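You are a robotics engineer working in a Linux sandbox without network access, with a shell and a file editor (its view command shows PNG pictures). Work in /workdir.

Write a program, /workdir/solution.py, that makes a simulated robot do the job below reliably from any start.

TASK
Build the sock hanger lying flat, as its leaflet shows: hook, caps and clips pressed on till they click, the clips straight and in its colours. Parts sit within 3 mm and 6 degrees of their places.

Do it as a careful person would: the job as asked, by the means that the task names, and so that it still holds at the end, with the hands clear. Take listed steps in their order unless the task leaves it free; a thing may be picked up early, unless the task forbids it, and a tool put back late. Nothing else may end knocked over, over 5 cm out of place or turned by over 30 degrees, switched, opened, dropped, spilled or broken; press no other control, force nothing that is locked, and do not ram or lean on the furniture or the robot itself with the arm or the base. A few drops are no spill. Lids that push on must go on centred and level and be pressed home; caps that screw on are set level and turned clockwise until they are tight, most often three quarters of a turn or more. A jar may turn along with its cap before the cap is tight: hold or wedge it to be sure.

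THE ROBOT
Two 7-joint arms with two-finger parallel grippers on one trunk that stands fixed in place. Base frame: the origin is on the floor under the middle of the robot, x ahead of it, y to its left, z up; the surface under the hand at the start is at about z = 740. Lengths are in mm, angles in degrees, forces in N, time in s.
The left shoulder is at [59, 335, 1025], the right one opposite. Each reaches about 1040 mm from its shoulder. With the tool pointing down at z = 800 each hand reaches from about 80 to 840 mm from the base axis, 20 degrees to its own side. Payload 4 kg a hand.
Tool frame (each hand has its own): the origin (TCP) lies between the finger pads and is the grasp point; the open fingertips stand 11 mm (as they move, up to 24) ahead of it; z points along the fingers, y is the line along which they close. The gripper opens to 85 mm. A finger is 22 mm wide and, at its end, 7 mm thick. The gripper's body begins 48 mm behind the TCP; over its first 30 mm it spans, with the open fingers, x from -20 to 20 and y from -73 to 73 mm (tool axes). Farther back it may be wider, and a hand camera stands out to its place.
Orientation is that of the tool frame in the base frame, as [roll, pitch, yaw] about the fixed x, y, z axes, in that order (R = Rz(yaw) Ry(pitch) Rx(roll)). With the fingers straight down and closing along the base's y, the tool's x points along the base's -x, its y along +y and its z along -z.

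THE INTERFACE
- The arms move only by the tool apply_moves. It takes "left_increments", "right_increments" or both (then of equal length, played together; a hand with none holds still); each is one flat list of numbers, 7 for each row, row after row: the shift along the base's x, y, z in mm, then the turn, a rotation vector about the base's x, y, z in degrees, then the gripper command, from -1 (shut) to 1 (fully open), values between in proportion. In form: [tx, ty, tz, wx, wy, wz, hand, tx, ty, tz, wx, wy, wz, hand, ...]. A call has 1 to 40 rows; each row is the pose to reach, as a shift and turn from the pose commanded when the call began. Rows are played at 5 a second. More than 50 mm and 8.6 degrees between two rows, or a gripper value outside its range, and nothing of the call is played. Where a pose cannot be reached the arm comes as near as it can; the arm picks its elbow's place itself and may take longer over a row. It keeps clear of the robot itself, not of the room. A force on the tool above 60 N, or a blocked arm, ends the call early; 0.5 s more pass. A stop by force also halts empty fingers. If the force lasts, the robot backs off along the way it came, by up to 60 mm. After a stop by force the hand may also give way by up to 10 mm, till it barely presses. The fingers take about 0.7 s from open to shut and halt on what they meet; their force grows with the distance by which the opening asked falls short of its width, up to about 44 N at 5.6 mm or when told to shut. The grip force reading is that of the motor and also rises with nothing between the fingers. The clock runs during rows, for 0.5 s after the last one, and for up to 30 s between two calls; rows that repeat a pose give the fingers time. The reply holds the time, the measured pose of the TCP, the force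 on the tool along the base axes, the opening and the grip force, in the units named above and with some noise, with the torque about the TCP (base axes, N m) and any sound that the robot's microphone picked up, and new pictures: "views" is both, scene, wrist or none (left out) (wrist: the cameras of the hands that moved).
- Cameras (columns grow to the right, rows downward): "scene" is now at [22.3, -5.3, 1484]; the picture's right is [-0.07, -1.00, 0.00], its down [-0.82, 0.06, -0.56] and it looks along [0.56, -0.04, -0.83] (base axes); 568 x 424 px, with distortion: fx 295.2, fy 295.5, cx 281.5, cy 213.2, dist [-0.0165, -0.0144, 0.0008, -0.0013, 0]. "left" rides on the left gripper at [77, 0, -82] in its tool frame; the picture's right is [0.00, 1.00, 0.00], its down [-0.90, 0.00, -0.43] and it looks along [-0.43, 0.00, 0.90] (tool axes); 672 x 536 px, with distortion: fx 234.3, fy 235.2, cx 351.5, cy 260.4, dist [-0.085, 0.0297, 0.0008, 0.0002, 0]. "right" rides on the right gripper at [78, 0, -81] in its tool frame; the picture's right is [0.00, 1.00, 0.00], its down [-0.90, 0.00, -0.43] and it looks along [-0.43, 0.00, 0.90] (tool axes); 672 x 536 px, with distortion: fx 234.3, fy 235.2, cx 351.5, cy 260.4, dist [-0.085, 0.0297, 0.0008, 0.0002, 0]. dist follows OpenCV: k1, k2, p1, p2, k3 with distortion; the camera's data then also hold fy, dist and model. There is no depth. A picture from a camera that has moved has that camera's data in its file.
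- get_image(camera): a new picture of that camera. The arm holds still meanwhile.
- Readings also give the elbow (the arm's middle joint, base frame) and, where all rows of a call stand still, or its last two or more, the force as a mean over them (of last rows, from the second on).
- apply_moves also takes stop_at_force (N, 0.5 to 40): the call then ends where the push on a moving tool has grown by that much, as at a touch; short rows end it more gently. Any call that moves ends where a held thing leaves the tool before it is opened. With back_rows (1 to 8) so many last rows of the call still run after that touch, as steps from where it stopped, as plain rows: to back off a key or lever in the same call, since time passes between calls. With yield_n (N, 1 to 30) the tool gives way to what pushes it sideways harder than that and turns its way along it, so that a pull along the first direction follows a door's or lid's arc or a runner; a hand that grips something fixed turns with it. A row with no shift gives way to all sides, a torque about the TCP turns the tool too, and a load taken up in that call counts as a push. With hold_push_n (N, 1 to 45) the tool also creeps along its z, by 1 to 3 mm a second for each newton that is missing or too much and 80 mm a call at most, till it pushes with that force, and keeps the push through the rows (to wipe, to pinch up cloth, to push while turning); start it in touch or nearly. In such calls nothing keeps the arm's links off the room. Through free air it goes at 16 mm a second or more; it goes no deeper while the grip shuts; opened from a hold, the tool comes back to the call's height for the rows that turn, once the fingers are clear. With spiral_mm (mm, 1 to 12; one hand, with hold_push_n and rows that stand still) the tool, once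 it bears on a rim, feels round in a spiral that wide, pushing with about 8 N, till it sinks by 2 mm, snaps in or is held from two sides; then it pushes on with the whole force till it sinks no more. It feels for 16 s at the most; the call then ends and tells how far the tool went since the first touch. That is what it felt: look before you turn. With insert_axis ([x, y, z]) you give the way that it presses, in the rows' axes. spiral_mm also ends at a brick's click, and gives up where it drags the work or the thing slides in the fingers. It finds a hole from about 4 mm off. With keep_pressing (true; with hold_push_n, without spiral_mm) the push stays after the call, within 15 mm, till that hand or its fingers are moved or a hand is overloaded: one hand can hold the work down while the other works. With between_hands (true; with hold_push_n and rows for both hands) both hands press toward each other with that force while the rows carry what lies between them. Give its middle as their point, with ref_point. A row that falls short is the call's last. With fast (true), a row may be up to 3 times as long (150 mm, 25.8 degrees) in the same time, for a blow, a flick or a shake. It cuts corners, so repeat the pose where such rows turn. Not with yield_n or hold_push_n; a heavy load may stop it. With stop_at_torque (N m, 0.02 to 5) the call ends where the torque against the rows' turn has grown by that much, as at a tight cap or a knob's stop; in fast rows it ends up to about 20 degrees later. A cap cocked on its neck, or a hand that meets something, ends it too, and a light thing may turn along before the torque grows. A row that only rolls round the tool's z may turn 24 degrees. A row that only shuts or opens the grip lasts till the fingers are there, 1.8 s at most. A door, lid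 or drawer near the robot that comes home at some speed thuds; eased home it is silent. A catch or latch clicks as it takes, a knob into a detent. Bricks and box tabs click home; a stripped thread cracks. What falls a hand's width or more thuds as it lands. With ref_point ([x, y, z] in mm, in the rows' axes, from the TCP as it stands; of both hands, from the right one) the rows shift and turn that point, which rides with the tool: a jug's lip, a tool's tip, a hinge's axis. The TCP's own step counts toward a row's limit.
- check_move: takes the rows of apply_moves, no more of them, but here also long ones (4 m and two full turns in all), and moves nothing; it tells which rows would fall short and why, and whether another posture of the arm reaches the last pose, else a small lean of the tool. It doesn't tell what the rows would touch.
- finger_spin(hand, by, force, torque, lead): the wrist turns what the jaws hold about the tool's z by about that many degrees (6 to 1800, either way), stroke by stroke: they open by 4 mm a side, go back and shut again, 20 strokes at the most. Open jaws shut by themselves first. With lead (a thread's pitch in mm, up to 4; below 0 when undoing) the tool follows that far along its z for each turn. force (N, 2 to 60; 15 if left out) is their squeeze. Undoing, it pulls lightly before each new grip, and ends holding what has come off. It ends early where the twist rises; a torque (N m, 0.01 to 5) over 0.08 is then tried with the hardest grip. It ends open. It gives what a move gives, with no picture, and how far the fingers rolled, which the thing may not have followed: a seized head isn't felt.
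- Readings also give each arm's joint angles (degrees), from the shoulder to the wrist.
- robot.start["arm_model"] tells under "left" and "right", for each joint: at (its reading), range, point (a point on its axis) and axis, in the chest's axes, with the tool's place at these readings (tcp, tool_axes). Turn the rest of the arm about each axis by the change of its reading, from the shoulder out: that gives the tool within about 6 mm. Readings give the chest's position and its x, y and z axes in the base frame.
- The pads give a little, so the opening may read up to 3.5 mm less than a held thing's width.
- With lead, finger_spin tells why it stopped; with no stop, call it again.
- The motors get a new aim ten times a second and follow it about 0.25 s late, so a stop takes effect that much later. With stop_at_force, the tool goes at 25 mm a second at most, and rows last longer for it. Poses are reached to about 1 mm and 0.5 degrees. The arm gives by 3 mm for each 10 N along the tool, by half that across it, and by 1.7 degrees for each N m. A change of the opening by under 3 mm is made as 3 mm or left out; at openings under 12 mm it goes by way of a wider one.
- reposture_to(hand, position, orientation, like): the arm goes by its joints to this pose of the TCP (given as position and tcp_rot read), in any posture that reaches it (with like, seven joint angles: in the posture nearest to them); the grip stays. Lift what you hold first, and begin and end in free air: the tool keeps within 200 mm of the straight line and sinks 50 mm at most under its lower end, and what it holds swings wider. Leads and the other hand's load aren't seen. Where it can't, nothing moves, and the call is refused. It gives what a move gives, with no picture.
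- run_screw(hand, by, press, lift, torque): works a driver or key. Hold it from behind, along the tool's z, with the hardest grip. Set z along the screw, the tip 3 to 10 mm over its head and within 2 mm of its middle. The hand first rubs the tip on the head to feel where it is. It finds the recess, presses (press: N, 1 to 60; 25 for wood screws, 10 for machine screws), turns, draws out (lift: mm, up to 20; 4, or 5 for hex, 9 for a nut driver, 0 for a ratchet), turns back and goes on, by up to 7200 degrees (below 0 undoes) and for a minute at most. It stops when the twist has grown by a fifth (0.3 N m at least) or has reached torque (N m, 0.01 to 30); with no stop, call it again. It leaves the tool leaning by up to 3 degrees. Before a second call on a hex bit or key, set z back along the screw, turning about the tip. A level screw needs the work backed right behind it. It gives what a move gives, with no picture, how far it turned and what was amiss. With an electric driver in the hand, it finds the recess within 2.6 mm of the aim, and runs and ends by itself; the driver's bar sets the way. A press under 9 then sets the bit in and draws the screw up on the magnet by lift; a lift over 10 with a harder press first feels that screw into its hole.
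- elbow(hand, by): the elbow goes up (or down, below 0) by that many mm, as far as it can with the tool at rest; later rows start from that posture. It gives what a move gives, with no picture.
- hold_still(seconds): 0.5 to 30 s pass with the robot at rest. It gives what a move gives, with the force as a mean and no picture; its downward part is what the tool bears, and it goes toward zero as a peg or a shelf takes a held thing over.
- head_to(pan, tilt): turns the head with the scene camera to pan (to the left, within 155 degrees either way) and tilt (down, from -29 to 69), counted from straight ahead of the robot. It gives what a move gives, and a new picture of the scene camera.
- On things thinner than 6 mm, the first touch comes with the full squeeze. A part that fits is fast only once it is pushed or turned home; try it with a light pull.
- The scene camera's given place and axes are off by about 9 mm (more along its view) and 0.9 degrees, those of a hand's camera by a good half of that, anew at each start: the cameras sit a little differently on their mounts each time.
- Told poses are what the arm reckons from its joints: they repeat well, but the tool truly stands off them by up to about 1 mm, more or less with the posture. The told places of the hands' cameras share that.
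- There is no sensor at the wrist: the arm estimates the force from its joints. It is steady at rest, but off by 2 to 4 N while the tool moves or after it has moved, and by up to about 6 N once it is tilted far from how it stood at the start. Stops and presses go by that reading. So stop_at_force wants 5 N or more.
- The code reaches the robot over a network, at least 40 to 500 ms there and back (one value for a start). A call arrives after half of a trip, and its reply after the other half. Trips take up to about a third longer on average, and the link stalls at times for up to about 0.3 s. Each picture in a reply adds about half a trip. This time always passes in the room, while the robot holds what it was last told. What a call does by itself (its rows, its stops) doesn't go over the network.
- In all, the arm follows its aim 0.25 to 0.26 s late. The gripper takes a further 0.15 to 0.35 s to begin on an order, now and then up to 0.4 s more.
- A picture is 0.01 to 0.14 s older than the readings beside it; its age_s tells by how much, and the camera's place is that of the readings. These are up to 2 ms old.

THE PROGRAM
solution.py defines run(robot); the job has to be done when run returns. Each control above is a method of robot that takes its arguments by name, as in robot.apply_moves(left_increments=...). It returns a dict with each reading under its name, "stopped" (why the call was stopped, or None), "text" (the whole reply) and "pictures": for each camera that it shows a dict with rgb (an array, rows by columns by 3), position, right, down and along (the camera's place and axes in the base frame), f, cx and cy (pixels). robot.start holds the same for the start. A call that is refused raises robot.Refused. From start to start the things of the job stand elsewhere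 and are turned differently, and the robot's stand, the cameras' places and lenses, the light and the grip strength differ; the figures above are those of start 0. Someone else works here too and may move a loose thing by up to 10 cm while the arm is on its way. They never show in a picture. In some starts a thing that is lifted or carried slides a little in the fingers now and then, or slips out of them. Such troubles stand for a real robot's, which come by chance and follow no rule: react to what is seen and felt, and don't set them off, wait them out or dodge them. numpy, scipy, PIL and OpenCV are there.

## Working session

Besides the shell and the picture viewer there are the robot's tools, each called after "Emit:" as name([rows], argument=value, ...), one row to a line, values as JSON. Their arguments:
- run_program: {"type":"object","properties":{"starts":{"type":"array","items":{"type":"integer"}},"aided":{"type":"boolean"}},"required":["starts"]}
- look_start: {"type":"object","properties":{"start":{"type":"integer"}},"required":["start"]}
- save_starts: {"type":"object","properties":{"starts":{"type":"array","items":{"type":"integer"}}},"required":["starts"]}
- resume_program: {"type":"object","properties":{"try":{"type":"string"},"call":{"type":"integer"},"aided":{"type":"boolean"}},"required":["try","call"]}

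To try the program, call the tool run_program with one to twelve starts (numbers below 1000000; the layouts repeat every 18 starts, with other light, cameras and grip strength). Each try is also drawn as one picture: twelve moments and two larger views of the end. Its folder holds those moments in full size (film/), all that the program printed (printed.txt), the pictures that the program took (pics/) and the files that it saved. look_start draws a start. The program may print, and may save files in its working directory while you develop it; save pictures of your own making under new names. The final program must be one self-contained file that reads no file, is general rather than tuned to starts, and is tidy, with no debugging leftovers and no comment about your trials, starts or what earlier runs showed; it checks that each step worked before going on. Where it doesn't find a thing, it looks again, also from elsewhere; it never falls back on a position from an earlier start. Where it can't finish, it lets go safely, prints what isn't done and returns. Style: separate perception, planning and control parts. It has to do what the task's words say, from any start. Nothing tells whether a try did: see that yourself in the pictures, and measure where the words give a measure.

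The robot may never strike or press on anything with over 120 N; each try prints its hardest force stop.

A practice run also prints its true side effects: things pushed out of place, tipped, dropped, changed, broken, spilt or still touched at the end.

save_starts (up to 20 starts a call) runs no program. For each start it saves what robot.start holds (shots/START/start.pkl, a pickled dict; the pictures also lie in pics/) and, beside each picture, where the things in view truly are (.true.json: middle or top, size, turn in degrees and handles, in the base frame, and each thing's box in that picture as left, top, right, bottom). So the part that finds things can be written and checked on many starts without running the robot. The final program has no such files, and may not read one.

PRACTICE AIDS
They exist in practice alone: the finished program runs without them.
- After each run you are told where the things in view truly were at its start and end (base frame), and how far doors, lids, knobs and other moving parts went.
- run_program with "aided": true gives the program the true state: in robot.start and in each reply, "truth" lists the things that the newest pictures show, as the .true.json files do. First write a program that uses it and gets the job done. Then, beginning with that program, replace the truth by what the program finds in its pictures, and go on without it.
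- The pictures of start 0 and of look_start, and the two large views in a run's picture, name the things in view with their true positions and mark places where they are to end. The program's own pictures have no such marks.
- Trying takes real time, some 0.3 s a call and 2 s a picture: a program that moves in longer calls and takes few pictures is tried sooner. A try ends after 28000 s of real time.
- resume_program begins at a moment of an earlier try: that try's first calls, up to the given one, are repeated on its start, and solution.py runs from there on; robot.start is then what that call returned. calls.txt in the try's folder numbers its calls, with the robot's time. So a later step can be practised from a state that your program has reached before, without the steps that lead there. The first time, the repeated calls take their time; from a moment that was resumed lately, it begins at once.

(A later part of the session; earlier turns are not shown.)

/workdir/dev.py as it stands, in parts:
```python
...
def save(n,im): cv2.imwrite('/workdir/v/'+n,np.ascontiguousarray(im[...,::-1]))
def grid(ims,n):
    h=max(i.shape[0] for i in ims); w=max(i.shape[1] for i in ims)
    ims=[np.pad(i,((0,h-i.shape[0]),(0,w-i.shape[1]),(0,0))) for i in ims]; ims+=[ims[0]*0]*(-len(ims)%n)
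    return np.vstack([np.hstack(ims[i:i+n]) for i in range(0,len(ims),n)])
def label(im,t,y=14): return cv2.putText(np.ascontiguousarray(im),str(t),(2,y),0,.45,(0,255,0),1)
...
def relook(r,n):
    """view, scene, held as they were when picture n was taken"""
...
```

Emit:
run_program(starts=[63,64,65,66,67,68])

```text
start 63: the program ran to its end; ended at 1253 s after 688 calls; force stops 0; side effects: none; picture: runs/035_start63/film.png
truly, at the start (base frame, mm): white hanger frame middle [616.0, 35.0, 760.0], turned -90.0 degrees; teal hanger bar middle [357.0, 76.0, 751.0], turned 94.0 degrees; grey hanger link middle [610.0, 417.0, 755.0], turned 48.0 degrees; grey hanger link middle [738.0, -342.0, 753.0], turned -169.0 degrees; teal hanger hook middle [716.0, -49.0, 756.0], turned 163.0 degrees; black press cap middle [753.0, 235.0, 746.0], turned -172.0 degrees; black press cap middle [698.0, 182.0, 755.0], turned 29.0 degrees; black press cap middle [650.0, -192.0, 755.0], turned 168.0 degrees; black press cap middle [707.0, -167.0, 755.0], turned 118.0 degrees; red hanger clip middle [428.0, 398.0, 756.0], turned -78.0 degrees; yellow hanger clip middle [480.0, 44.0, 756.0], turned 140.0 degrees; blue hanger clip middle [414.0, 289.0, 756.0], turned -46.0 degrees; blue hanger clip middle [427.0, -239.0, 756.0], turned -166.0 degrees; yellow hanger clip middle [433.0, -337.0, 756.0], turned -71.0 degrees; red hanger clip middle [520.0, 128.0, 756.0], turned 112.0 degrees; blue hanger clip middle [510.0, -83.0, 756.0], turned -27.0 degrees
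truly, at the end (base frame, mm): white hanger frame middle [623.0, 34.0, 760.0], turned -90.0 degrees; teal hanger bar middle [506.0, 34.0, 761.0], turned -90.0 degrees; grey hanger link middle [549.0, 183.0, 766.0], turned 90.0 degrees; grey hanger link middle [550.0, -117.0, 766.0], turned -90.0 degrees; teal hanger hook middle [681.0, 34.0, 756.0], turned -89.0 degrees; black press cap middle [501.0, 184.0, 770.0], turned -171.0 degrees; black press cap middle [598.0, 184.0, 770.0], turned -18.0 degrees; black press cap middle [598.0, -116.0, 770.0], turned 167.0 degrees; black press cap middle [502.0, -116.0, 770.0], turned 117.0 degrees; red hanger clip middle [564.0, -81.0, 756.0], turned -90.0 degrees; yellow hanger clip middle [467.0, 11.0, 756.0], turned -90.0 degrees; blue hanger clip middle [564.0, 57.0, 756.0], turned -90.0 degrees; blue hanger clip middle [468.0, -81.0, 756.0], turned -90.0 degrees; yellow hanger clip middle [467.0, 57.0, 756.0], turned -90.0 degrees; red hanger clip middle [468.0, -35.0, 756.0], turned -90.0 degrees; blue hanger clip middle [467.0, 149.0, 756.0], turned -90.0 degrees
Trouble: no grey link can be found and taken
Trouble: the part for the frame's clip 2 is held badly
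Trouble: the yellow clip has slipped out of the fingers
The sock hanger is built.

start 64: the program ran to its end; ended at 1410 s after 857 calls; force stops 0; side effects: none; picture: runs/035_start64/film.png
truly, at the start (base frame, mm): white hanger frame middle [665.0, 35.0, 760.0], turned -90.0 degrees; teal hanger bar middle [479.0, 35.0, 760.0], turned -90.0 degrees; grey hanger link middle [773.0, 480.0, 754.0], turned -71.0 degrees; grey hanger link middle [758.0, -413.0, 753.0], turned 75.0 degrees; teal hanger hook middle [834.0, -217.0, 747.0], turned -142.0 degrees; black press cap middle [745.0, 304.0, 755.0], turned -25.0 degrees; black press cap middle [825.0, 202.0, 746.0], turned -53.0 degrees; black press cap middle [800.0, -19.0, 746.0], turned 57.0 degrees; black press cap middle [717.0, -206.0, 755.0], turned 111.0 degrees; red hanger clip middle [602.0, 216.0, 756.0], turned 8.0 degrees; yellow hanger clip middle [456.0, -301.0, 756.0], turned -46.0 degrees; blue hanger clip middle [545.0, 297.0, 756.0], turned 18.0 degrees; blue hanger clip middle [563.0, -81.0, 756.0], turned -41.0 degrees; yellow hanger clip middle [505.0, -409.0, 756.0], turned -152.0 degrees; red hanger clip middle [600.0, 416.0, 756.0], turned 1.0 degrees; blue hanger clip middle [482.0, -218.0, 756.0], turned -98.0 degrees
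truly, at the end (base frame, mm): white hanger frame middle [661.0, 34.0, 760.0], turned -90.0 degrees; teal hanger bar middle [544.0, 34.0, 761.0], turned -90.0 degrees; grey hanger link middle [587.0, 184.0, 766.0], turned -90.0 degrees; grey hanger link middle [588.0, -116.0, 766.0], turned 90.0 degrees; teal hanger hook middle [719.0, 34.0, 756.0], turned -90.0 degrees; black press cap middle [539.0, 184.0, 770.0], turned -19.0 degrees; black press cap middle [540.0, -116.0, 770.0], turned -49.0 degrees; black press cap middle [636.0, 184.0, 770.0], turned 86.0 degrees; black press cap middle [636.0, -116.0, 770.0], turned 109.0 degrees; red hanger clip middle [602.0, 149.0, 756.0], turned -89.0 degrees; yellow hanger clip middle [602.0, 103.0, 756.0], turned -90.0 degrees; blue hanger clip middle [602.0, 11.0, 756.0], turned -90.0 degrees; blue hanger clip middle [602.0, 57.0, 756.0], turned -90.0 degrees; yellow hanger clip middle [506.0, 11.0, 756.0], turned -90.0 degrees; red hanger clip middle [602.0, -81.0, 756.0], turned -89.0 degrees; blue hanger clip middle [506.0, -81.0, 756.0], turned -90.0 degrees
Trouble: the pin for the right link wasn't found
Trouble: the pin for the right link wasn't found
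The sock hanger is built.

start 65: the program ran to its end; ended at 1063 s after 608 calls; force stops 0; side effects: none; picture: runs/035_start65/film.png
truly, at the start (base frame, mm): white hanger frame middle [615.0, -65.0, 760.0], turned -90.0 degrees; teal hanger bar middle [429.0, -65.0, 760.0], turned -90.0 degrees; grey hanger link middle [635.0, 223.0, 755.0], turned -27.0 degrees; grey hanger link middle [685.0, -491.0, 755.0], turned -12.0 degrees; teal hanger hook middle [705.0, -319.0, 756.0], turned -120.0 degrees; black press cap middle [683.0, 106.0, 755.0], turned 109.0 degrees; black press cap middle [713.0, 223.0, 755.0], turned -40.0 degrees; black press cap middle [751.0, -68.0, 746.0], turned 177.0 degrees; black press cap middle [754.0, -442.0, 746.0], turned -154.0 degrees; red hanger clip middle [431.0, 300.0, 756.0], turned 110.0 degrees; yellow hanger clip middle [585.0, -297.0, 756.0], turned 163.0 degrees; blue hanger clip middle [515.0, 127.0, 756.0], turned 73.0 degrees; blue hanger clip middle [566.0, -370.0, 756.0], turned -77.0 degrees; yellow hanger clip middle [579.0, -490.0, 756.0], turned 164.0 degrees; red hanger clip middle [388.0, 385.0, 753.0], turned -122.0 degrees; blue hanger clip middle [441.0, -270.0, 756.0], turned -102.0 degrees
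truly, at the end (base frame, mm): white hanger frame middle [618.0, -68.0, 760.0], turned -90.0 degrees; teal hanger bar middle [502.0, -66.0, 761.0], turned -90.0 degrees; grey hanger link middle [546.0, 83.0, 766.0], turned -91.0 degrees; grey hanger link middle [544.0, -217.0, 766.0], turned -91.0 degrees; teal hanger hook middle [676.0, -69.0, 756.0], turned -90.0 degrees; black press cap middle [594.0, 82.0, 770.0], turned 79.0 degrees; black press cap middle [498.0, 84.0, 770.0], turned -41.0 degrees; black press cap middle [592.0, -218.0, 770.0], turned 175.0 degrees; black press cap middle [496.0, -216.0, 770.0], turned -155.0 degrees; red hanger clip middle [558.0, -183.0, 756.0], turned -90.0 degrees; yellow hanger clip middle [559.0, -137.0, 756.0], turned -90.0 degrees; blue hanger clip middle [559.0, -45.0, 756.0], turned -90.0 degrees; blue hanger clip middle [463.0, -181.0, 756.0], turned -90.0 degrees; yellow hanger clip middle [463.0, -89.0, 756.0], turned -90.0 degrees; red hanger clip middle [464.0, 3.0, 756.0], turned -90.0 degrees; blue hanger clip middle [559.0, -91.0, 756.0], turned -91.0 degrees
Trouble: the fingers missed the black cap
The sock hanger is built.

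start 66: the program ran to its end; ended at 1032 s after 617 calls; force stops 0; side effects: none; picture: runs/035_start66/film.png
truly, at the start (base frame, mm): white hanger frame middle [665.0, -15.0, 760.0], turned -90.0 degrees; teal hanger bar middle [479.0, -15.0, 760.0], turned -90.0 degrees; grey hanger link middle [769.0, 138.0, 755.0], turned 118.0 degrees; grey hanger link middle [702.0, -443.0, 755.0], turned -155.0 degrees; teal hanger hook middle [772.0, -129.0, 756.0], turned 95.0 degrees; black press cap middle [901.0, 228.0, 746.0], turned 83.0 degrees; black press cap middle [662.0, 182.0, 755.0], turned 168.0 degrees; black press cap middle [706.0, -335.0, 755.0], turned -87.0 degrees; black press cap middle [809.0, -333.0, 746.0], turned -88.0 degrees; red hanger clip middle [423.0, 158.0, 749.0], turned -89.0 degrees; yellow hanger clip middle [449.0, -236.0, 756.0], turned 128.0 degrees; blue hanger clip middle [605.0, 77.0, 756.0], turned -5.0 degrees; blue hanger clip middle [573.0, -74.0, 756.0], turned -167.0 degrees; yellow hanger clip middle [515.0, -332.0, 756.0], turned -67.0 degrees; red hanger clip middle [573.0, 349.0, 756.0], turned 79.0 degrees; blue hanger clip middle [508.0, -432.0, 756.0], turned -60.0 degrees
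truly, at the end (base frame, mm): white hanger frame middle [666.0, -9.0, 760.0], turned -87.0 degrees; teal hanger bar middle [549.0, -16.0, 761.0], turned -87.0 degrees; grey hanger link middle [584.0, 136.0, 766.0], turned 94.0 degrees; grey hanger link middle [601.0, -164.0, 766.0], turned -87.0 degrees; teal hanger hook middle [724.0, -6.0, 756.0], turned -86.0 degrees; black press cap middle [649.0, -160.0, 770.0], turned 86.0 degrees; black press cap middle [632.0, 139.0, 770.0], turned 171.0 degrees; black press cap middle [553.0, -166.0, 770.0], turned -84.0 degrees; black press cap middle [536.0, 133.0, 770.0], turned -85.0 degrees; red hanger clip middle [515.0, -87.0, 756.0], turned -87.0 degrees; yellow hanger clip middle [603.0, 56.0, 756.0], turned -87.0 degrees; blue hanger clip middle [606.0, 10.0, 756.0], turned -87.0 degrees; blue hanger clip middle [608.0, -36.0, 756.0], turned -87.0 degrees; yellow hanger clip middle [512.0, -41.0, 756.0], turned -87.0 degrees; red hanger clip middle [600.0, 102.0, 756.0], turned -87.0 degrees; blue hanger clip middle [518.0, -133.0, 756.0], turned -86.0 degrees
Trouble: the fingers met something at the yellow clip
Trouble: the fingers missed the blue clip
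Trouble: the red clip has slipped out of the fingers
The sock hanger is built.

start 67: the program ran to its end; ended at 1645 s after 1019 calls; force stops 0; side effects: sh board is still touched; sh bar is still touched; picture: runs/035_start67/film.png
truly, at the start (base frame, mm): white hanger frame middle [613.0, -75.0, 760.0], turned -80.0 degrees; teal hanger bar middle [473.0, -71.0, 760.0], turned -72.0 degrees; grey hanger link middle [750.0, 2.0, 755.0], turned -154.0 degrees; grey hanger link middle [719.0, -542.0, 755.0], turned -25.0 degrees; teal hanger hook middle [703.0, -345.0, 756.0], turned -125.0 degrees; black press cap middle [700.0, 303.0, 755.0], turned 64.0 degrees; black press cap middle [808.0, 291.0, 746.0], turned -160.0 degrees; black press cap middle [716.0, -162.0, 755.0], turned -173.0 degrees; black press cap middle [714.0, -217.0, 755.0], turned 8.0 degrees; red hanger clip middle [479.0, 201.0, 756.0], turned -120.0 degrees; yellow hanger clip middle [458.0, -392.0, 756.0], turned -121.0 degrees; blue hanger clip middle [648.0, 142.0, 756.0], turned 72.0 degrees; blue hanger clip middle [580.0, -420.0, 756.0], turned -90.0 degrees; yellow hanger clip middle [548.0, -541.0, 756.0], turned -69.0 degrees; red hanger clip middle [581.0, 204.0, 756.0], turned 100.0 degrees; blue hanger clip middle [541.0, -313.0, 756.0], turned -41.0 degrees
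truly, at the end (base frame, mm): white hanger frame middle [678.0, -103.0, 760.0], turned -82.0 degrees; teal hanger bar middle [555.0, -120.0, 769.0], turned 98.0 degrees; grey hanger link middle [626.0, -261.0, 761.0], turned -82.0 degrees; grey hanger link middle [657.0, -380.0, 755.0], turned 179.0 degrees; teal hanger hook middle [735.0, -94.0, 756.0], turned -80.0 degrees; black press cap middle [700.0, 303.0, 755.0], turned 64.0 degrees; black press cap middle [808.0, 291.0, 746.0], turned -160.0 degrees; black press cap middle [743.0, -260.0, 755.0], turned -172.0 degrees; black press cap middle [714.0, -217.0, 755.0], turned 8.0 degrees; red hanger clip middle [479.0, 201.0, 756.0], turned -120.0 degrees; yellow hanger clip middle [458.0, -392.0, 756.0], turned -121.0 degrees; blue hanger clip middle [648.0, 142.0, 756.0], turned 72.0 degrees; blue hanger clip middle [580.0, -420.0, 756.0], turned -90.0 degrees; yellow hanger clip middle [548.0, -541.0, 756.0], turned -69.0 degrees; red hanger clip middle [581.0, 204.0, 756.0], turned 100.0 degrees; blue hanger clip middle [583.0, -320.0, 756.0], turned -90.0 degrees
Trouble: the teal bar has slipped out of the fingers
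Trouble: the teal bar has slipped out of the fingers
Trouble: the pin for the left link wasn't found
Trouble: the right link doesn't lie on its pins
Trouble: something lies where the teal bar was to go
Trouble: the left link doesn't lie on its pins
Trouble: the right link doesn't lie on its pins
Trouble: the right link doesn't lie on its pins
Trouble: the right link doesn't lie on its pins
Trouble: the right link doesn't lie on its pins
Trouble: the right link doesn't lie on its pins
Trouble: the right link doesn't lie on its pins
Trouble: the right link doesn't lie on its pins
Trouble: the right link doesn't lie on its pins
Trouble: something lies where the teal bar was to go
Stopped: too much went wrong
Stopped: the teal bar has slipped out of the fingers
Not done: the bar, the left link, the right link, the frame's left cap, the frame's right cap, the bar's left cap, the bar's right cap, the frame's clip 1, the frame's clip 2, the frame's clip 3, the frame's clip 4, the frame's clip 5, the frame's clip 6, the bar's clip 1, the bar's clip 2, the bar's clip 3, the bar's clip 4, the bar's clip 5, the bar's clip 6

start 68: the program ran to its end; ended at 1027 s after 648 calls; force stops 0; side effects: none; picture: runs/035_start68/film.png
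truly, at the start (base frame, mm): white hanger frame middle [715.0, -13.0, 760.0], turned -89.0 degrees; teal hanger bar middle [471.0, 79.0, 757.0], turned 84.0 degrees; grey hanger link middle [770.0, 229.0, 755.0], turned 69.0 degrees; grey hanger link middle [781.0, -423.0, 755.0], turned 123.0 degrees; teal hanger hook middle [736.0, -238.0, 756.0], turned -116.0 degrees; black press cap middle [717.0, 420.0, 755.0], turned -44.0 degrees; black press cap middle [752.0, 372.0, 755.0], turned 122.0 degrees; black press cap middle [819.0, -334.0, 755.0], turned 95.0 degrees; black press cap middle [903.0, -295.0, 746.0], turned 21.0 degrees; red hanger clip middle [549.0, 228.0, 756.0], turned 179.0 degrees; yellow hanger clip middle [518.0, -206.0, 756.0], turned -31.0 degrees; blue hanger clip middle [648.0, 124.0, 756.0], turned -9.0 degrees; blue hanger clip middle [625.0, -209.0, 756.0], turned -50.0 degrees; yellow hanger clip middle [503.0, -460.0, 755.0], turned 35.0 degrees; red hanger clip middle [515.0, 379.0, 756.0], turned 140.0 degrees; blue hanger clip middle [602.0, -119.0, 756.0], turned -135.0 degrees
truly, at the end (base frame, mm): white hanger frame middle [728.0, -15.0, 760.0], turned -91.0 degrees; teal hanger bar middle [611.0, -15.0, 761.0], turned -91.0 degrees; grey hanger link middle [656.0, 136.0, 766.0], turned 90.0 degrees; grey hanger link middle [653.0, -164.0, 766.0], turned 89.0 degrees; teal hanger hook middle [786.0, -15.0, 756.0], turned -90.0 degrees; black press cap middle [604.0, -165.0, 770.0], turned -45.0 degrees; black press cap middle [608.0, 135.0, 770.0], turned 121.0 degrees; black press cap middle [701.0, -165.0, 770.0], turned 95.0 degrees; black press cap middle [704.0, 135.0, 770.0], turned 20.0 degrees; red hanger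 clip middle [670.0, 100.0, 756.0], turned -90.0 degrees; yellow hanger clip middle [669.0, 55.0, 756.0], turned -90.0 degrees; blue hanger clip middle [669.0, 9.0, 756.0], turned -90.0 degrees; blue hanger clip middle [668.0, -37.0, 756.0], turned -91.0 degrees; yellow hanger clip middle [573.0, 9.0, 756.0], turned -90.0 degrees; red hanger clip middle [573.0, 55.0, 756.0], turned -91.0 degrees; blue hanger clip middle [571.0, -129.0, 756.0], turned -91.0 degrees
Trouble: the fingers missed the teal bar
Trouble: the red clip has slipped out of the fingers
Trouble: the red clip has slipped out of the fingers
Trouble: the red clip has slipped out of the fingers
The sock hanger is built.
```

```bash
cd /workdir && ./sm 035_start67 0 60
```

```text
108:blue clip r0 [562 -287 h49] [y49 p8 r-0] w18 o44) -> [615 -319 h-0]
133:white frame r0 [582 9 h8] [y98 p8 r-0] w18 o44) -> [639 -115 h-0]
166:teal hook r0 [672 -324 h-35] [y-35 p12 r-0] w15 o31) -> <the hook>
183: > press_with_fingertips <the hook>
210:teal bar r0 [468 -71 h18] [y-71 p8 r-0] w27 o53)
215: !! TROUBLE the teal bar has slipped out of the fingers
239:teal bar r0 [510 -66 h178] [y-91 p8 r-0] w27 o53)
244: !! TROUBLE the teal bar has slipped out of the fingers
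268:teal bar r0 [506 -65 h178] [y-91 p8 r-0] w27 o53) -> [543 -117 h-0]
299:grey link r0 [749 2 h-64] [y-64 p12 r-0] w12 o28) -> <the left link>
388: !! TROUBLE the pin for the left link wasn't found -> [705 76 750 h-0]
412:> loosen teal bar r0 [541 -119 h-2] s0
424:teal bar r0 [542 -118 h-3] [y87 p8 r-0] w27 o53) -> [543 -117 h-0]
454:grey link r0 [718 -541 h64] [y64 p8 r-0] w12 o38) -> [705 -535 h-0]
477:grey link r0 [705 -535 h0] [y0 p12 r-0] w12 o28) -> <the right link>
538: !! TROUBLE the right link doesn't lie on its pins
553:> loosen teal bar r0 [532 -116 h-5] s0
563:teal bar r0 [533 -115 h-5] [y84 p8 r-0] w27 o53) -> [543 -117 h0]
573: !! TROUBLE something lies where the teal bar was to go -> [501 -103 751 h-0]
604:grey link r2 [590 -267 767 h-179 t168] [y0 p8 r-0] w12 o38) -> [657 -379 763 y-90 p-0 r-0]
631:teal bar r0 [502 -105 h0] [y90 p8 r-0] w27 o53) -> [543 -117 h0]
660:grey link r0 [704 77 h-0] [y-0 p12 r-0] w12 o28) -> <the left link>
720: !! TROUBLE the left link doesn't lie on its pins
735:> loosen teal bar r0 [532 -121 h5] s0
745:grey link r2 [591 33 767 h-160 t169] [y0 p8 r-0] w12 o38) -> [705 -331 763 y-60 p0 r-0]
772:teal bar r0 [534 -120 h5] [y95 p8 r-0] w27 o53) -> [544 -116 h-0]
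802:grey link r0 [656 -379 h-89] [y-89 p12 r-0] w12 o28) -> <the right link>
891: !! TROUBLE the right link doesn't lie on its pins
906:> loosen teal bar r0 [524 -113 h-5] s0
916:grey link r2 [594 -264 767 h-160 t169] [y-0 p8 r-0] w12 o38) -> [657 -379 763 y-90 p-0 r-0]
943:teal bar r0 [526 -112 h-5] [y84 p8 r-0] w27 o53) -> [545 -115 h0]
972:grey link r0 [703 -332 h120] [y-59 p12 r-0] w12 o28) -> <the right link>
1006: !! TROUBLE the right link doesn't lie on its pins
1021:> loosen teal bar r0 [537 -115 h-4] s0
1031:grey link r2 [595 -264 767 h-179 t168] [y0 p8 r-0] w12 o38) -> [717 -319 763 y-60 p0 r-0]
1058:teal bar r0 [539 -115 h-4] [y85 p8 r-0] w27 o53) -> [546 -115 h0]
1087:grey link r0 [657 -379 h89] [y89 p12 r-0] w12 o28) -> <the right link>
1179: !! TROUBLE the right link doesn't lie on its pins
1194:> loosen teal bar r0 [535 -114 h-3] s0
1204:grey link r2 [597 -263 767 h-179 t168] [y0 p8 r-0] w12 o38) -> [657 -379 763 y-90 p-0 r-0]
1231:teal bar r0 [537 -114 h-3] [y86 p8 r-0] w27 o53) -> [547 -115 h1]
1260:grey link r0 [717 -319 h119] [y-60 p12 r-0] w12 o28) -> <the right link>
1320: !! TROUBLE the right link doesn't lie on its pins
1335:> loosen teal bar r0 [531 -114 h-4] s0
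1345:grey link r0 [598 -263 h0] [y0 p8 r-0] w12 o38) -> [705 -511 h-0]
1372:teal bar r0 [532 -114 h-4] [y85 p8 r-0] w27 o53) -> [552 -121 h4]
1401:grey link r0 [657 -379 h-90] [y89 p12 r-0] w12 o28) -> <the right link>
1457: !! TROUBLE the right link doesn't lie on its pins
1472:> loosen teal bar r0 [536 -119 h-2] s0
1483:black cap r0 [714 -161 h0] [y-0 p8 r-0] w16 o42) -> [741 -259 h-0]
1510:grey link r2 [613 -266 767 h5 t168] [y5 p8 r-0] w12 o38) -> [657 -379 763 y-90 p-0 r-0]
1537:teal bar r0 [538 -118 h-2] [y87 p8 r-0] w27 o53) -> [553 -120 h5]
1566:grey link r0 [705 -511 h0] [y0 p12 r-0] w12 o28) -> <the right link>
1626: !! TROUBLE the right link doesn't lie on its pins
1641:> loosen teal bar r0 [537 -122 h2] s0
1651:grey link r2 [618 -264 763 h5 t178] [y5 p8 r-0] w12 o38) -> [717 -343 762 y-60 p0 r-0]
1678:teal bar r0 [539 -121 h2] [y92 p8 r-0] w27 o53) -> [556 -118 h7]
1707:grey link r0 [657 -379 h89] [y89 p12 r-0] w12 o28) -> <the right link>
1745: !! TROUBLE the right link doesn't lie on its pins
```

View /workdir/runs/035_start67/film.png

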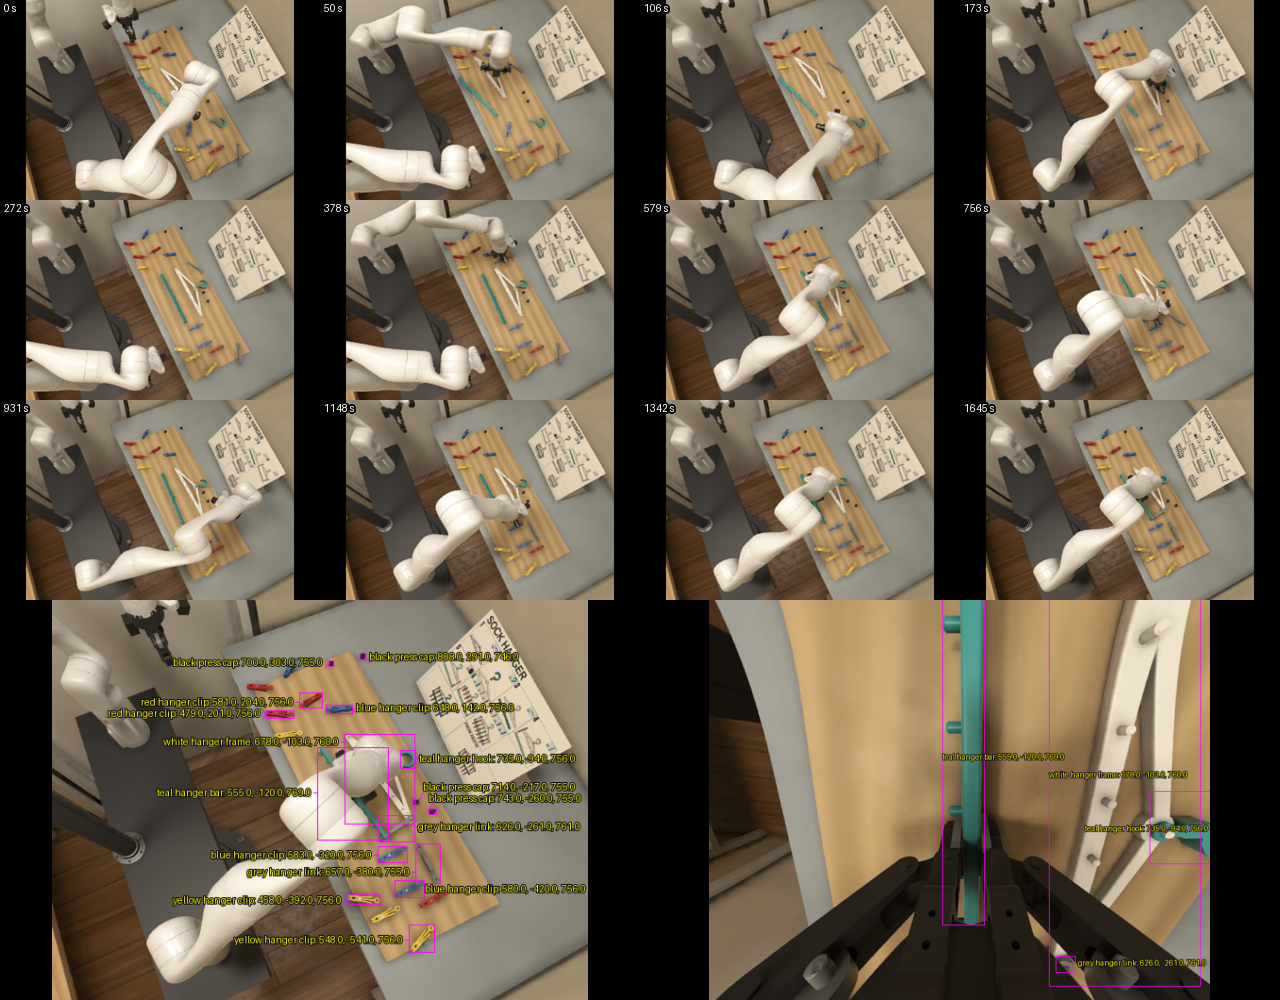

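```bash
cd /workdir && ./lg 035_start67 204 312; cat dev.py
```

```text
 #109 199s r 11 [472.3 -88.9 938.2 y-71.7 p12.0 r0.2] F [ 0. 1. -1.] w85.2
 #110 picture 111_right
 observe view111 [466.93 -72.71 754.69] 110 (1.3s)
 fresh teal bar r0 [468.2 -71.1 h18.3] s0.94 moved [1.25 1.64 0. ]
< next_plan Plan(right G(teal bar r0 [468.2 -71.1 h18.3] s0.94 tool[472.0 -68.3 776.7 y-71.7 p8.0 r-0.0] w27.0 o53.0) -> [542.9 -116.9 h-0.2]) (0.1s)
> pick G(teal bar r0 [468.2 -71.1 h18.3] s0.94 tool[472.0 -68.3 776.7 y-71.7 p8.0 r-0.0] w27.0 o53.0)
 #111 203s r 7 [472.4 -67.9 800.7 y-71.6 p8.1 r-0.1] F [1. 1. 1.] w53.2
 #112 205s r 8 [471.9 -68.1 777.1 y-71.6 p8.1 r-0.1] F [ 1. -2. 1.] w53.2 s8
 #113 206s r 1 [471.8 -68.1 777.1 y-71.6 p8.1 r-0.1] F [ 1. -2. 1.] w26.8
 #114 208s r 6 [472.0 -68.2 819.7 y-71.6 p8.1 r-0.0] F [0. 0. 1.] w0.0 STOP e tool
 !! TROUBLE the teal bar has slipped out of the fingers
> recover
 #115 209s r 1 [472.0 -68.1 819.7 y-71.6 p8.1 r-0.1] F [0. 1. 0.] w0.0
 #116 210s r 2 [472.0 -68.2 819.7 y-71.6 p8.1 r-0.1] F [0. 1. 0.] w0.0
 > review
 #117 213s r 11 [577.7 -117.4 942.9 y-0.0 p9.7 r-0.1] F [-1. 1. 0.] w84.8
 #118 picture 119_right
 track frame 0.99 [639.1 -117.3 h-0.0] moved [0.3 -0.1 0.0 h0.1]
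 track frame 0.99 [639.1 -117.3 h-0.0] moved [-0.0 -0.0 0.0 h-0.0]
 observe view119 [ 598.85 -117.06 749.69] 240 (1.7s)
 new teal bar r0 [505.4 -63.7 h178.7] s0.82
 #119 216s r 4 [473.1 -68.0 875.3 y0.0 p12.3 r0.2] F [-0. 0. -0.] w84.8
 #120 picture 121_right
 observe view121 [472. -68.2 749.69] 170 (1.2s)
 fresh teal bar r0 [508.8 -68.9 h178.6] s0.88 moved [ 3.38 -5.2 0. ]
< next_plan Plan(right G(teal bar r0 [508.8 -68.9 h178.6] s0.88 tool[504.4 -67.4 776.7 y-91.4 p8.0 r-0.0] w27.0 o53.0) -> [543.1 -117.2 h-0.0]) (0.1s)
> look_at teal bar r0 [508.8 -68.9 h178.6] s0.88 -91.36
 #121 221s r 13 [508.6 -85.5 938.5 y-91.2 p11.9 r0.1] F [ 2. 1. -0.] w84.8
 #122 picture 123_right
 observe view123 [508.82 -68.93 754.69] 110 (1.2s)
 fresh teal bar r0 [510.0 -66.6 h178.7] s0.89 moved [1.19 2.29 0. ]
< next_plan Plan(right G(teal bar r0 [510.0 -66.6 h178.7] s0.89 tool[505.5 -65.1 776.7 y-91.3 p8.0 r-0.0] w27.0 o53.0) -> [543.1 -117.2 h-0.0]) (0.1s)
> pick G(teal bar r0 [510.0 -66.6 h178.7] s0.89 tool[505.5 -65.1 776.7 y-91.3 p8.0 r-0.0] w27.0 o53.0)
 #123 224s r 7 [505.0 -65.4 800.6 y-91.5 p8.1 r-0.2] F [0. 1. 1.] w52.8
 #124 226s r 7 [505.6 -65.1 776.6 y-91.5 p8.1 r-0.2] F [1. 0. 0.] w52.8 s8
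 #125 228s r 1 [505.8 -65.1 776.8 y-91.5 p8.1 r-0.2] F [1. 0. 0.] w26.4
 #126 229s r 6 [505.6 -64.6 817.7 y-91.5 p8.1 r-0.2] F [0. 0. 0.] w0.0 STOP e tool
 !! TROUBLE the teal bar has slipped out of the fingers
> recover
 #127 230s r 1 [505.6 -64.6 817.7 y-91.5 p8.1 r-0.2] F [0. 0. 1.] w0.0
 #128 231s r 2 [505.6 -64.6 817.7 y-91.5 p8.1 r-0.2] F [0. 0. 1.] w0.0
 > review
 #129 235s r 13 [577.6 -117.0 942.8 y0.1 p10.1 r-0.3] F [ 0. -0. -0.] w84.8
 #130 picture 131_right
 track frame 0.98 [639.0 -117.1 h-0.0] moved [-0.1 0.2 0.0 h0.0]
 track frame 0.98 [639.0 -117.1 h-0.0] moved [0.0 -0.0 0.0 h-0.0]
 observe view131 [ 599.1 -117.23 749.69] 240 (1.7s)
 new teal bar r0 [501.2 -63.4 h178.3] s0.81
 #131 238s r 4 [506.4 -65.0 875.3 y-0.2 p11.9 r0.1] F [ 0. -0. -0.] w84.8
 #132 picture 133_right
 observe view133 [505.6 -64.6 749.69] 170 (1.1s)
 fresh teal bar r0 [503.3 -65.9 h178.3] s0.85 moved [ 2.08 -2.47 0. ]
< next_plan Plan(right G(teal bar r0 [503.3 -65.9 h178.3] s0.85 tool[498.9 -64.3 776.7 y-91.7 p8.0 r-0.0] w27.0 o53.0) -> [543.0 -117.0 h-0.0]) (0.1s)
> look_at teal bar r0 [503.3 -65.9 h178.3] s0.85 -91.71
 #133 243s r 13 [502.5 -82.4 939.0 y-91.6 p11.9 r-0.1] F [1. 0. 0.] w84.8
 #134 picture 135_right
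 observe view135 [503.32 -65.86 754.69] 110 (1.2s)
 fresh teal bar r0 [506.2 -65.9 h178.3] s0.89 moved [ 2.86 -0.02 0. ]
< next_plan Plan(right G(teal bar r0 [506.2 -65.9 h178.3] s0.89 tool[501.7 -64.3 776.7 y-91.7 p8.0 r-0.0] w27.0 o53.0) -> [543.0 -117.0 h-0.0]) (0.1s)
> pick G(teal bar r0 [506.2 -65.9 h178.3] s0.89 tool[501.7 -64.3 776.7 y-91.7 p8.0 r-0.0] w27.0 o53.0)
 #135 246s r 7 [501.9 -64.9 800.7 y-91.6 p8.0 r0.1] F [1. 0. 1.] w52.8
 #136 249s r 8 [501.8 -64.3 776.2 y-91.5 p8.0 r0.1] F [ 1. 0. -0.] w52.8 s8
 #137 250s r 1 [501.9 -64.2 776.6 y-91.6 p8.0 r0.1] F [ 1. 0. -0.] w26.8
 #138 252s r 6 [501.8 -64.2 818.9 y-91.5 p8.0 r0.1] F [-0. 0. -1.] w26.8
> lay_down [543.0 -117.0 h-0.0]
 #139 257s r 20 [541.9 -111.5 818.8 y66.0 p7.9 r0.4] F [-1. 0. 0.] w26.4
 #140 258s r 4 [547.6 -118.3 818.2 y89.7 p7.8 r0.2] F [-1. 0. 1.] w26.4
 #141 picture 142_right
 held teal bar r0 [544.0 -116.0 795.2 h-0.4 t1.1] s0.97 moved [0.97 0.84 3.87] [ 1.3 -0.25 -0.01]
 observe view142 [ 542.99 -117.04 754.69] 100 (0.6s)
 #142 260s r 2 [546.3 -119.1 797.5 y90.0 p6.9 r0.2] F [-1. 0. 0.] w26.4
 #143 262s r 7 [547.0 -118.2 776.7 y90.1 p6.8 r0.4] F [ 0. -1. 2.] w26.4 s8
 #144 264s r 1 [546.9 -118.1 775.5 y90.1 p6.8 r0.4] F [-1. -1. 1.] w36.0
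 #145 266s r 6 [546.9 -118.9 817.0 y90.1 p6.8 r0.3] F [0. 0. 0.] w36.0
> look_at teal bar r0 [543.4 -116.3 h0.0] s0.89 90.03
 #146 268s r 4 [543.2 -99.2 938.0 y90.0 p11.9 r0.3] F [1. 0. 1.] w85.2
 #147 picture 148_right
 observe view148 [ 543.35 -116.3 754.69] 110 (1.2s)
 fresh teal bar r0 [543.2 -117.1 h-0.3] s0.89 moved [-0.13 -0.82 0. ]
> fill <the bar> teal bar r0 [543.2 -117.1 h-0.3] s0.89
< next_plan Plan(left G(grey link r0 [749.5 3.3 h-64.2] s0.84 tool[748.5 5.4 778.0 y-64.2 p12.0 r-0.0] w12.0 o28.0) -> <the left link>) (0.1s)
#148 272s r 14 [249.4 -399.7 1000.1 y-0.2 p0.2 r0.1] F [ 1. 1. -1.] w85.2
> look_at grey link r0 [749.5 3.3 h-64.2] s0.84 -64.18
 #149 277s l 15 [745.8 12.5 836.9 y-64.1 p11.9 r0.2] F [ 1. 1. -0.] w85.2
 #150 picture 151_left
 observe view151 [749.47 3.29 754.69] 110 (0.9s)
 fresh grey link r0 [749.8 2.1 h-64.5] s0.81 moved [ 0.32 -1.18 0. ]
< next_plan Plan(left G(grey link r0 [749.8 2.1 h-64.5] s0.81 tool[748.8 4.2 778.0 y-64.5 p12.0 r-0.0] w12.0 o28.0) -> <the left link>) (0.0s)
> pick G(grey link r0 [749.8 2.1 h-64.5] s0.81 tool[748.8 4.2 778.0 y-64.5 p12.0 r-0.0] w12.0 o28.0)
 #151 279s l 5 [748.6 4.2 802.6 y-64.5 p12.1 r-0.1] F [2. 1. 0.] w27.6
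 #152 282s l 8 [748.7 4.0 777.5 y-64.5 p12.1 r-0.2] F [1. 1. 1.] w27.6 s8
 #153 283s l 1 [748.7 4.0 777.8 y-64.5 p12.1 r-0.1] F [1. 1. 1.] w12.0
 #154 285s l 6 [749.2 4.2 819.3 y-64.5 p12.1 r-0.2] F [0. 1. 0.] w12.0
> mount <the left link>
 #155 288s l 13 [548.4 67.9 809.6 y-0.4 p12.1 r0.2] F [0. 1. 0.] w12.0
 #156 picture 157_left
 held grey link r0 [550.7 67.6 782.9 h-0.4 t0.9] s0.86 moved [ 0.14 -0.45 1.38] [ 0. 0.87 -0.08]
 track frame 0.98 [639.1 -118.7 h-0.3] moved [0.1 -1.6 0.0 h-0.2]
 track bar 0.86 [541.2 -120.2 h-0.5] moved [-2.0 -3.1 -0.0 h-0.2]
 > thread_link <the left link> 3
 #157 290s l 4 [585.6 30.1 812.0 y-0.1 p18.0 r-0.3] F [1. 1. 0.] w12.0
 > thread [585.1 30.1 806.2 y-0.2 p18.0 r-0.1] [585.1 30.1 797.7 y-0.2 p18.0 r-0.1] 3
import pickle,glob,time,sys
for _f in sorted(glob.glob('/workdir/src/*.py')): exec(compile(open(_f).read(),_f,'exec'))
np.set_printoptions(suppress=True,precision=2,linewidth=200)
def data(s): return pickle.load(open(f'/workdir/data/{s}.pkl','rb'))
def save(n,im): cv2.imwrite('/workdir/v/'+n,np.ascontiguousarray(im[...,::-1]))
def grid(ims,n):
    h=max(i.shape[0] for i in ims); w=max(i.shape[1] for i in ims)
    ims=[np.pad(i,((0,h-i.shape[0]),(0,w-i.shape[1]),(0,0))) for i in ims]; ims+=[ims[0]*0]*(-len(ims)%n)
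    return np.vstack([np.hstack(ims[i:i+n]) for i in range(0,len(ims),n)])
def label(im,t,y=14): return cv2.putText(np.ascontiguousarray(im),str(t),(2,y),0,.45,(0,255,0),1)
def nominal(D):
    F=np.array([t for t in D['things'] if 'frame' in t['name']][0]['centre'])
    fx,y0=515+50*round((F[0]-515)/50),-15+50*round((F[1]+15)/50)
    if abs(F[0]-548)<2: fx=615
    return fx-65,y0
def true_pose(t):
    k=t['name'].split()[-1]; c=(np.min(HULLS[k],0)+np.max(HULLS[k],0))/2
    return shift(*t['centre'])@turn(z=t['yaw']+90)@shift(*-c)
def cast_of(D,side):
    bx,y0=nominal(D); X,Y=np.meshgrid(np.arange(-150,150,5)+bx,np.arange(-420,420,5)+y0); B=np.stack([X,Y,X*0+749],-1)
    p=[p for p in D['pics'] if p['side']==side and p['tag']=='cal'][1]; v=View(p,Camera(),p['tool'],p['width']); uv=v.pixels(B)
    l=sample(v.logs,uv)[sample(v.clear,uv)>0]; return np.median(l-l[:,1:2],0)-WOOD_TINT
def overlay(v,shape,pose,im=None,z=1,col=(0,255,0),colour=None):
    if im is None: im=cv2.resize(v.rgb,None,fx=z,fy=z,interpolation=cv2.INTER_CUBIC)
    px,n,_=v.outline(shape,inverse(v.pose)@pose)
    for q in (px+.5)*z-.5:
        x,y=np.round(q).astype(int)
        if 0<=x<im.shape[1] and 0<=y<im.shape[0]: im[y,x]=col
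    return im
CAL=pickle.load(open('/workdir/data/cal.pkl','rb'))
def views_of(s,D=None):
    D=D or data(s); cams={side:Camera(CAL[s,side][0],CAL[s,side][1],True) for side in SIDES}; out=[]
    for p in D['pics']:
        v=View(p,cams[p['side']],p['tool'],p['width']); v.tag=p['tag'] if isinstance(p['tag'],str) else 'part'; v.side=p['side']; v.truth=p['truth']
        v.target=None if isinstance(p['tag'],str) else p['tag'][1]; out.append(v)
    return D,out
def crop(v,X,r,z,im=None):
    c=v.pixels(np.array(X,float)); im=cv2.resize(v.rgb,None,fx=z,fy=z,interpolation=cv2.INTER_CUBIC) if im is None else im
    return cv2.getRectSubPix(im,(2*r*z,2*r*z),tuple((c+.5)*z))
LAY=pickle.load(open('/workdir/data/lay.pkl','rb'))
def hidden_of(s,v): return grown(v.mask(SHAPES['frame'],CAL[s,v.side][2])|v.mask(LEAFLET_STAND,LAY[s][2]),6)
import json
from PIL import Image
def run_dir(r): return sorted(glob.glob(f'/workdir/runs/*{r}*'))[-1]
_L={}
def looks(r):
    d=run_dir(r)
    if d not in _L: _L[d]=pickle.load(open(d+'/looks.pkl','rb'))
    return _L[d]['looks']
def relook(r,n):
    """view, scene, held as they were when picture n was taken"""
    d=run_dir(r); L=[l for l in looks(r) if l['n']==n][0]
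    fs=sorted((f for f in glob.glob(d+'/pics/*.png') if not f.split('/')[-1].startswith('000')),key=lambda f:int(f.split('/')[-1].split('_')[0]))
    f=fs[len(fs)-len(looks(r))+[l['n'] for l in looks(r)].index(n)][:-4]; p=json.load(open(f+'.json')); p['rgb']=np.array(Image.open(f+'.png').convert('RGB'))
    v=View(p,Camera(L['mount'],L['cast'],L['calibrated']),L['tool'],L['width']); v.truth=L['truth']; v.number=n; S=L['scene']; sc=None
    if S:
        sc=Scene(S['board'],S['rim'],S['frame']); sc.leaflet=S['leaflet']
        sc.loose=[sc.frame if q[0]=='frame' else Part(*q) for q in S['loose']]
        if S['slots']:
            cs=[c for c,_ in S['slots']]; sc.steps=building_steps(cs[-12:-6],cs[-6:])
            for s,(c,fl) in zip(sc.slots,S['slots']): s.filled=fl
        if S['bar'] is not None: sc.bar=Part('bar','teal',S['bar'])
    return v,sc,L['held'] and Part(*L['held'])
def draw_scene(v,sc,held=None,z=2):
    im=cv2.resize(v.rgb,None,fx=z,fy=z,interpolation=cv2.INTER_CUBIC)
    for p in sc.built(): overlay(v,SHAPES[p.kind],p.pose,im,z,(0,255,0))
    for p in sc.loose: overlay(v,SHAPES[p.kind],p.pose,im,z,(255,0,255))
    if held: overlay(v,SHAPES[held.kind],held.pose,im,z,(255,255,255))
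    return im
```

```bash
cd /workdir && cat > t_tmp.py <<'EOF'
from dev import *
ims=[]
for n in (111,119,121,123,148,157):
    v,sc,h=relook('035_start67',n); ims.append(label(v.rgb.copy(),n))
save('a.png',grid(ims,3))
EOF
python3 t_tmp.py
```

```text
(no output)
```

View /workdir/v/a.png

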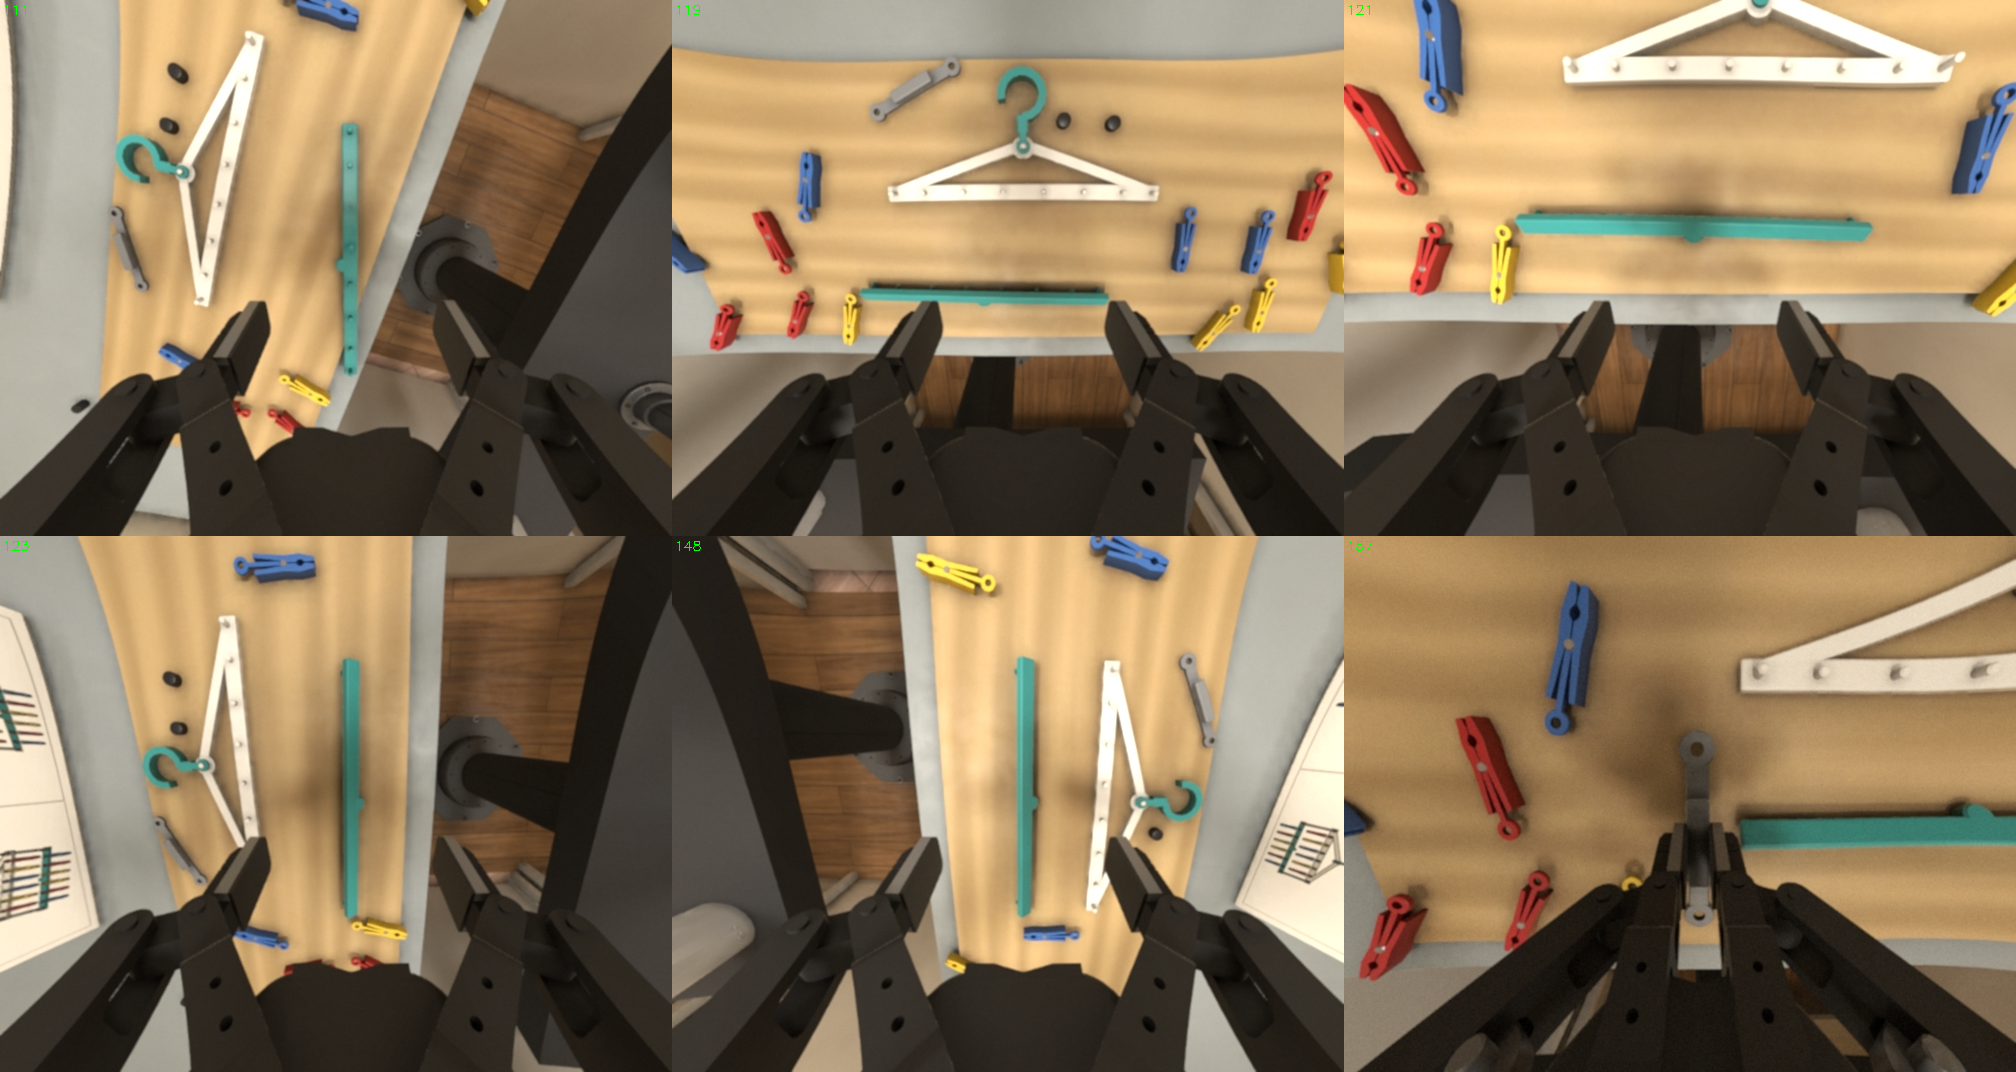

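```bash
cd /workdir && ./sm 035_start64 0 16; ./sm 035_start63 0 22
```

```text
100:red clip r0 [520 14 h175] [y-5 p8 r-0] w18 o44) -> [652 -169 h0]
128:red clip r0 [597 250 h97] [y97 p8 r-0] w18 o44) -> [663 238 h0]
151:blue clip r0 [585 -56 h48] [y48 p8 r-0] w18 o44) -> [759 190 h0]
175:teal hook r0 [812 -188 740 h-52] [y-52 p28 r-0] w15 o31) -> <the hook>
192: > press_with_fingertips <the hook>
221:teal bar r0 [474 34 h-0] [y89 p8 r-0] w27 o53) -> [543 35 h-0]
250:grey link r0 [756 -411 746 h166 t14] [y-13 p8 r-0] w14 o40) -> [706 -385 h0]
273:grey link r0 [705 -384 h-0] [y-0 p12 r-0] w12 o28) -> <the right link>
434: !! TROUBLE the pin for the right link wasn't found -> [706 -385 753 h0]
458:> loosen teal bar r0 [533 35 h2] s0
468:teal bar r0 [532 35 h2] [y92 p8 r-0] w27 o53) -> [539 35 h0]
498:grey link r0 [771 479 747 h16 t16] [y16 p8 r-0] w15 o41) -> [705 454 h0]
521:grey link r0 [705 454 h-0] [y-0 p12 r-0] w12 o28) -> <the left link>
561:grey link r0 [707 -386 h-0] [y-0 p12 r-0] w12 o28) -> <the right link>
719: !! TROUBLE the pin for the right link wasn't found -> [706 -385 752 h0]

105:red clip r0 [489 115 747 h-157] [y22 p8 r-0] w18 o44) -> [674 -252 747 h-0]
130:yellow clip r0 [453 186 747 h73] [y73 p8 r-0] w18 o44) -> [476 236 747 h30]
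153:yellow clip r0 [458 18 747 h-130] [y49 p8 r-0] w18 o44) -> [614 -300 747 h-0]
178:blue clip r0 [526 -53 747 h62] [y62 p8 r-0] w18 o44) -> [686 -348 747 h-0]
204:white frame r0 [612 -47 747 h0] [y90 p8 r-0] w18 o44) -> [590 35 747 h-0]
235:teal hook r0 [727 -15 747 h-107] [y72 p8 r-0] w51 o77) -> [468 -60 747 h-0]
259:teal hook r0 [468 -59 747 h-0] [y-0 p12 r-0] w15 o31) -> <the hook>
280: > press_with_fingertips <the hook>
309:teal bar r0 [362 77 738 h-175] [y94 p8 r-0] w27 o43) -> [494 34 747 h-0]
342:grey link r0 [610 417 747 h-41] [y-41 p12 r-0] w12 o28) -> <the left link>
373:> search ([ 744 -340 743]) <function Builder.search.<locals>.<lambda> at 0x7f49dc9f2f20>
455:!! TROUBLE no grey link can be found and taken
477:> search ([ 744 -340 743]) <function Builder.search.<locals>.<lambda> at 0x7f49dca253a0>
571:> search ([ 744 -340 743]) <function Builder.search.<locals>.<lambda> at 0x7f49dcaa25c0>
581:grey link r0 [742 -340 743 h96 t10] [y-83 p8 r-0] w14 o40) -> [668 -132 747 h30]
606:grey link r0 [669 -132 747 h-150] [y29 p12 r-0] w12 o28) -> <the right link>
646:black cap r0 [649 -192 747 h0] [y-0 p12 r-0] w16 o32) -> <the frame's right cap>
681:black cap r0 [706 -166 747 h0] [y-0 p12 r-0] w16 o32) -> <the bar's right cap>
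716:black cap r0 [698 182 747 h0] [y30 p20 r-0] w16 o32) -> <the frame's left cap>
752:black cap r0 [753 235 738 h0] [y-0 p12 r-0] w16 o32) -> <the bar's left cap>
787:red clip r0 [525 292 747 h123] [y123 p12 r-0] w18 o34) -> <the frame's clip 1>
```

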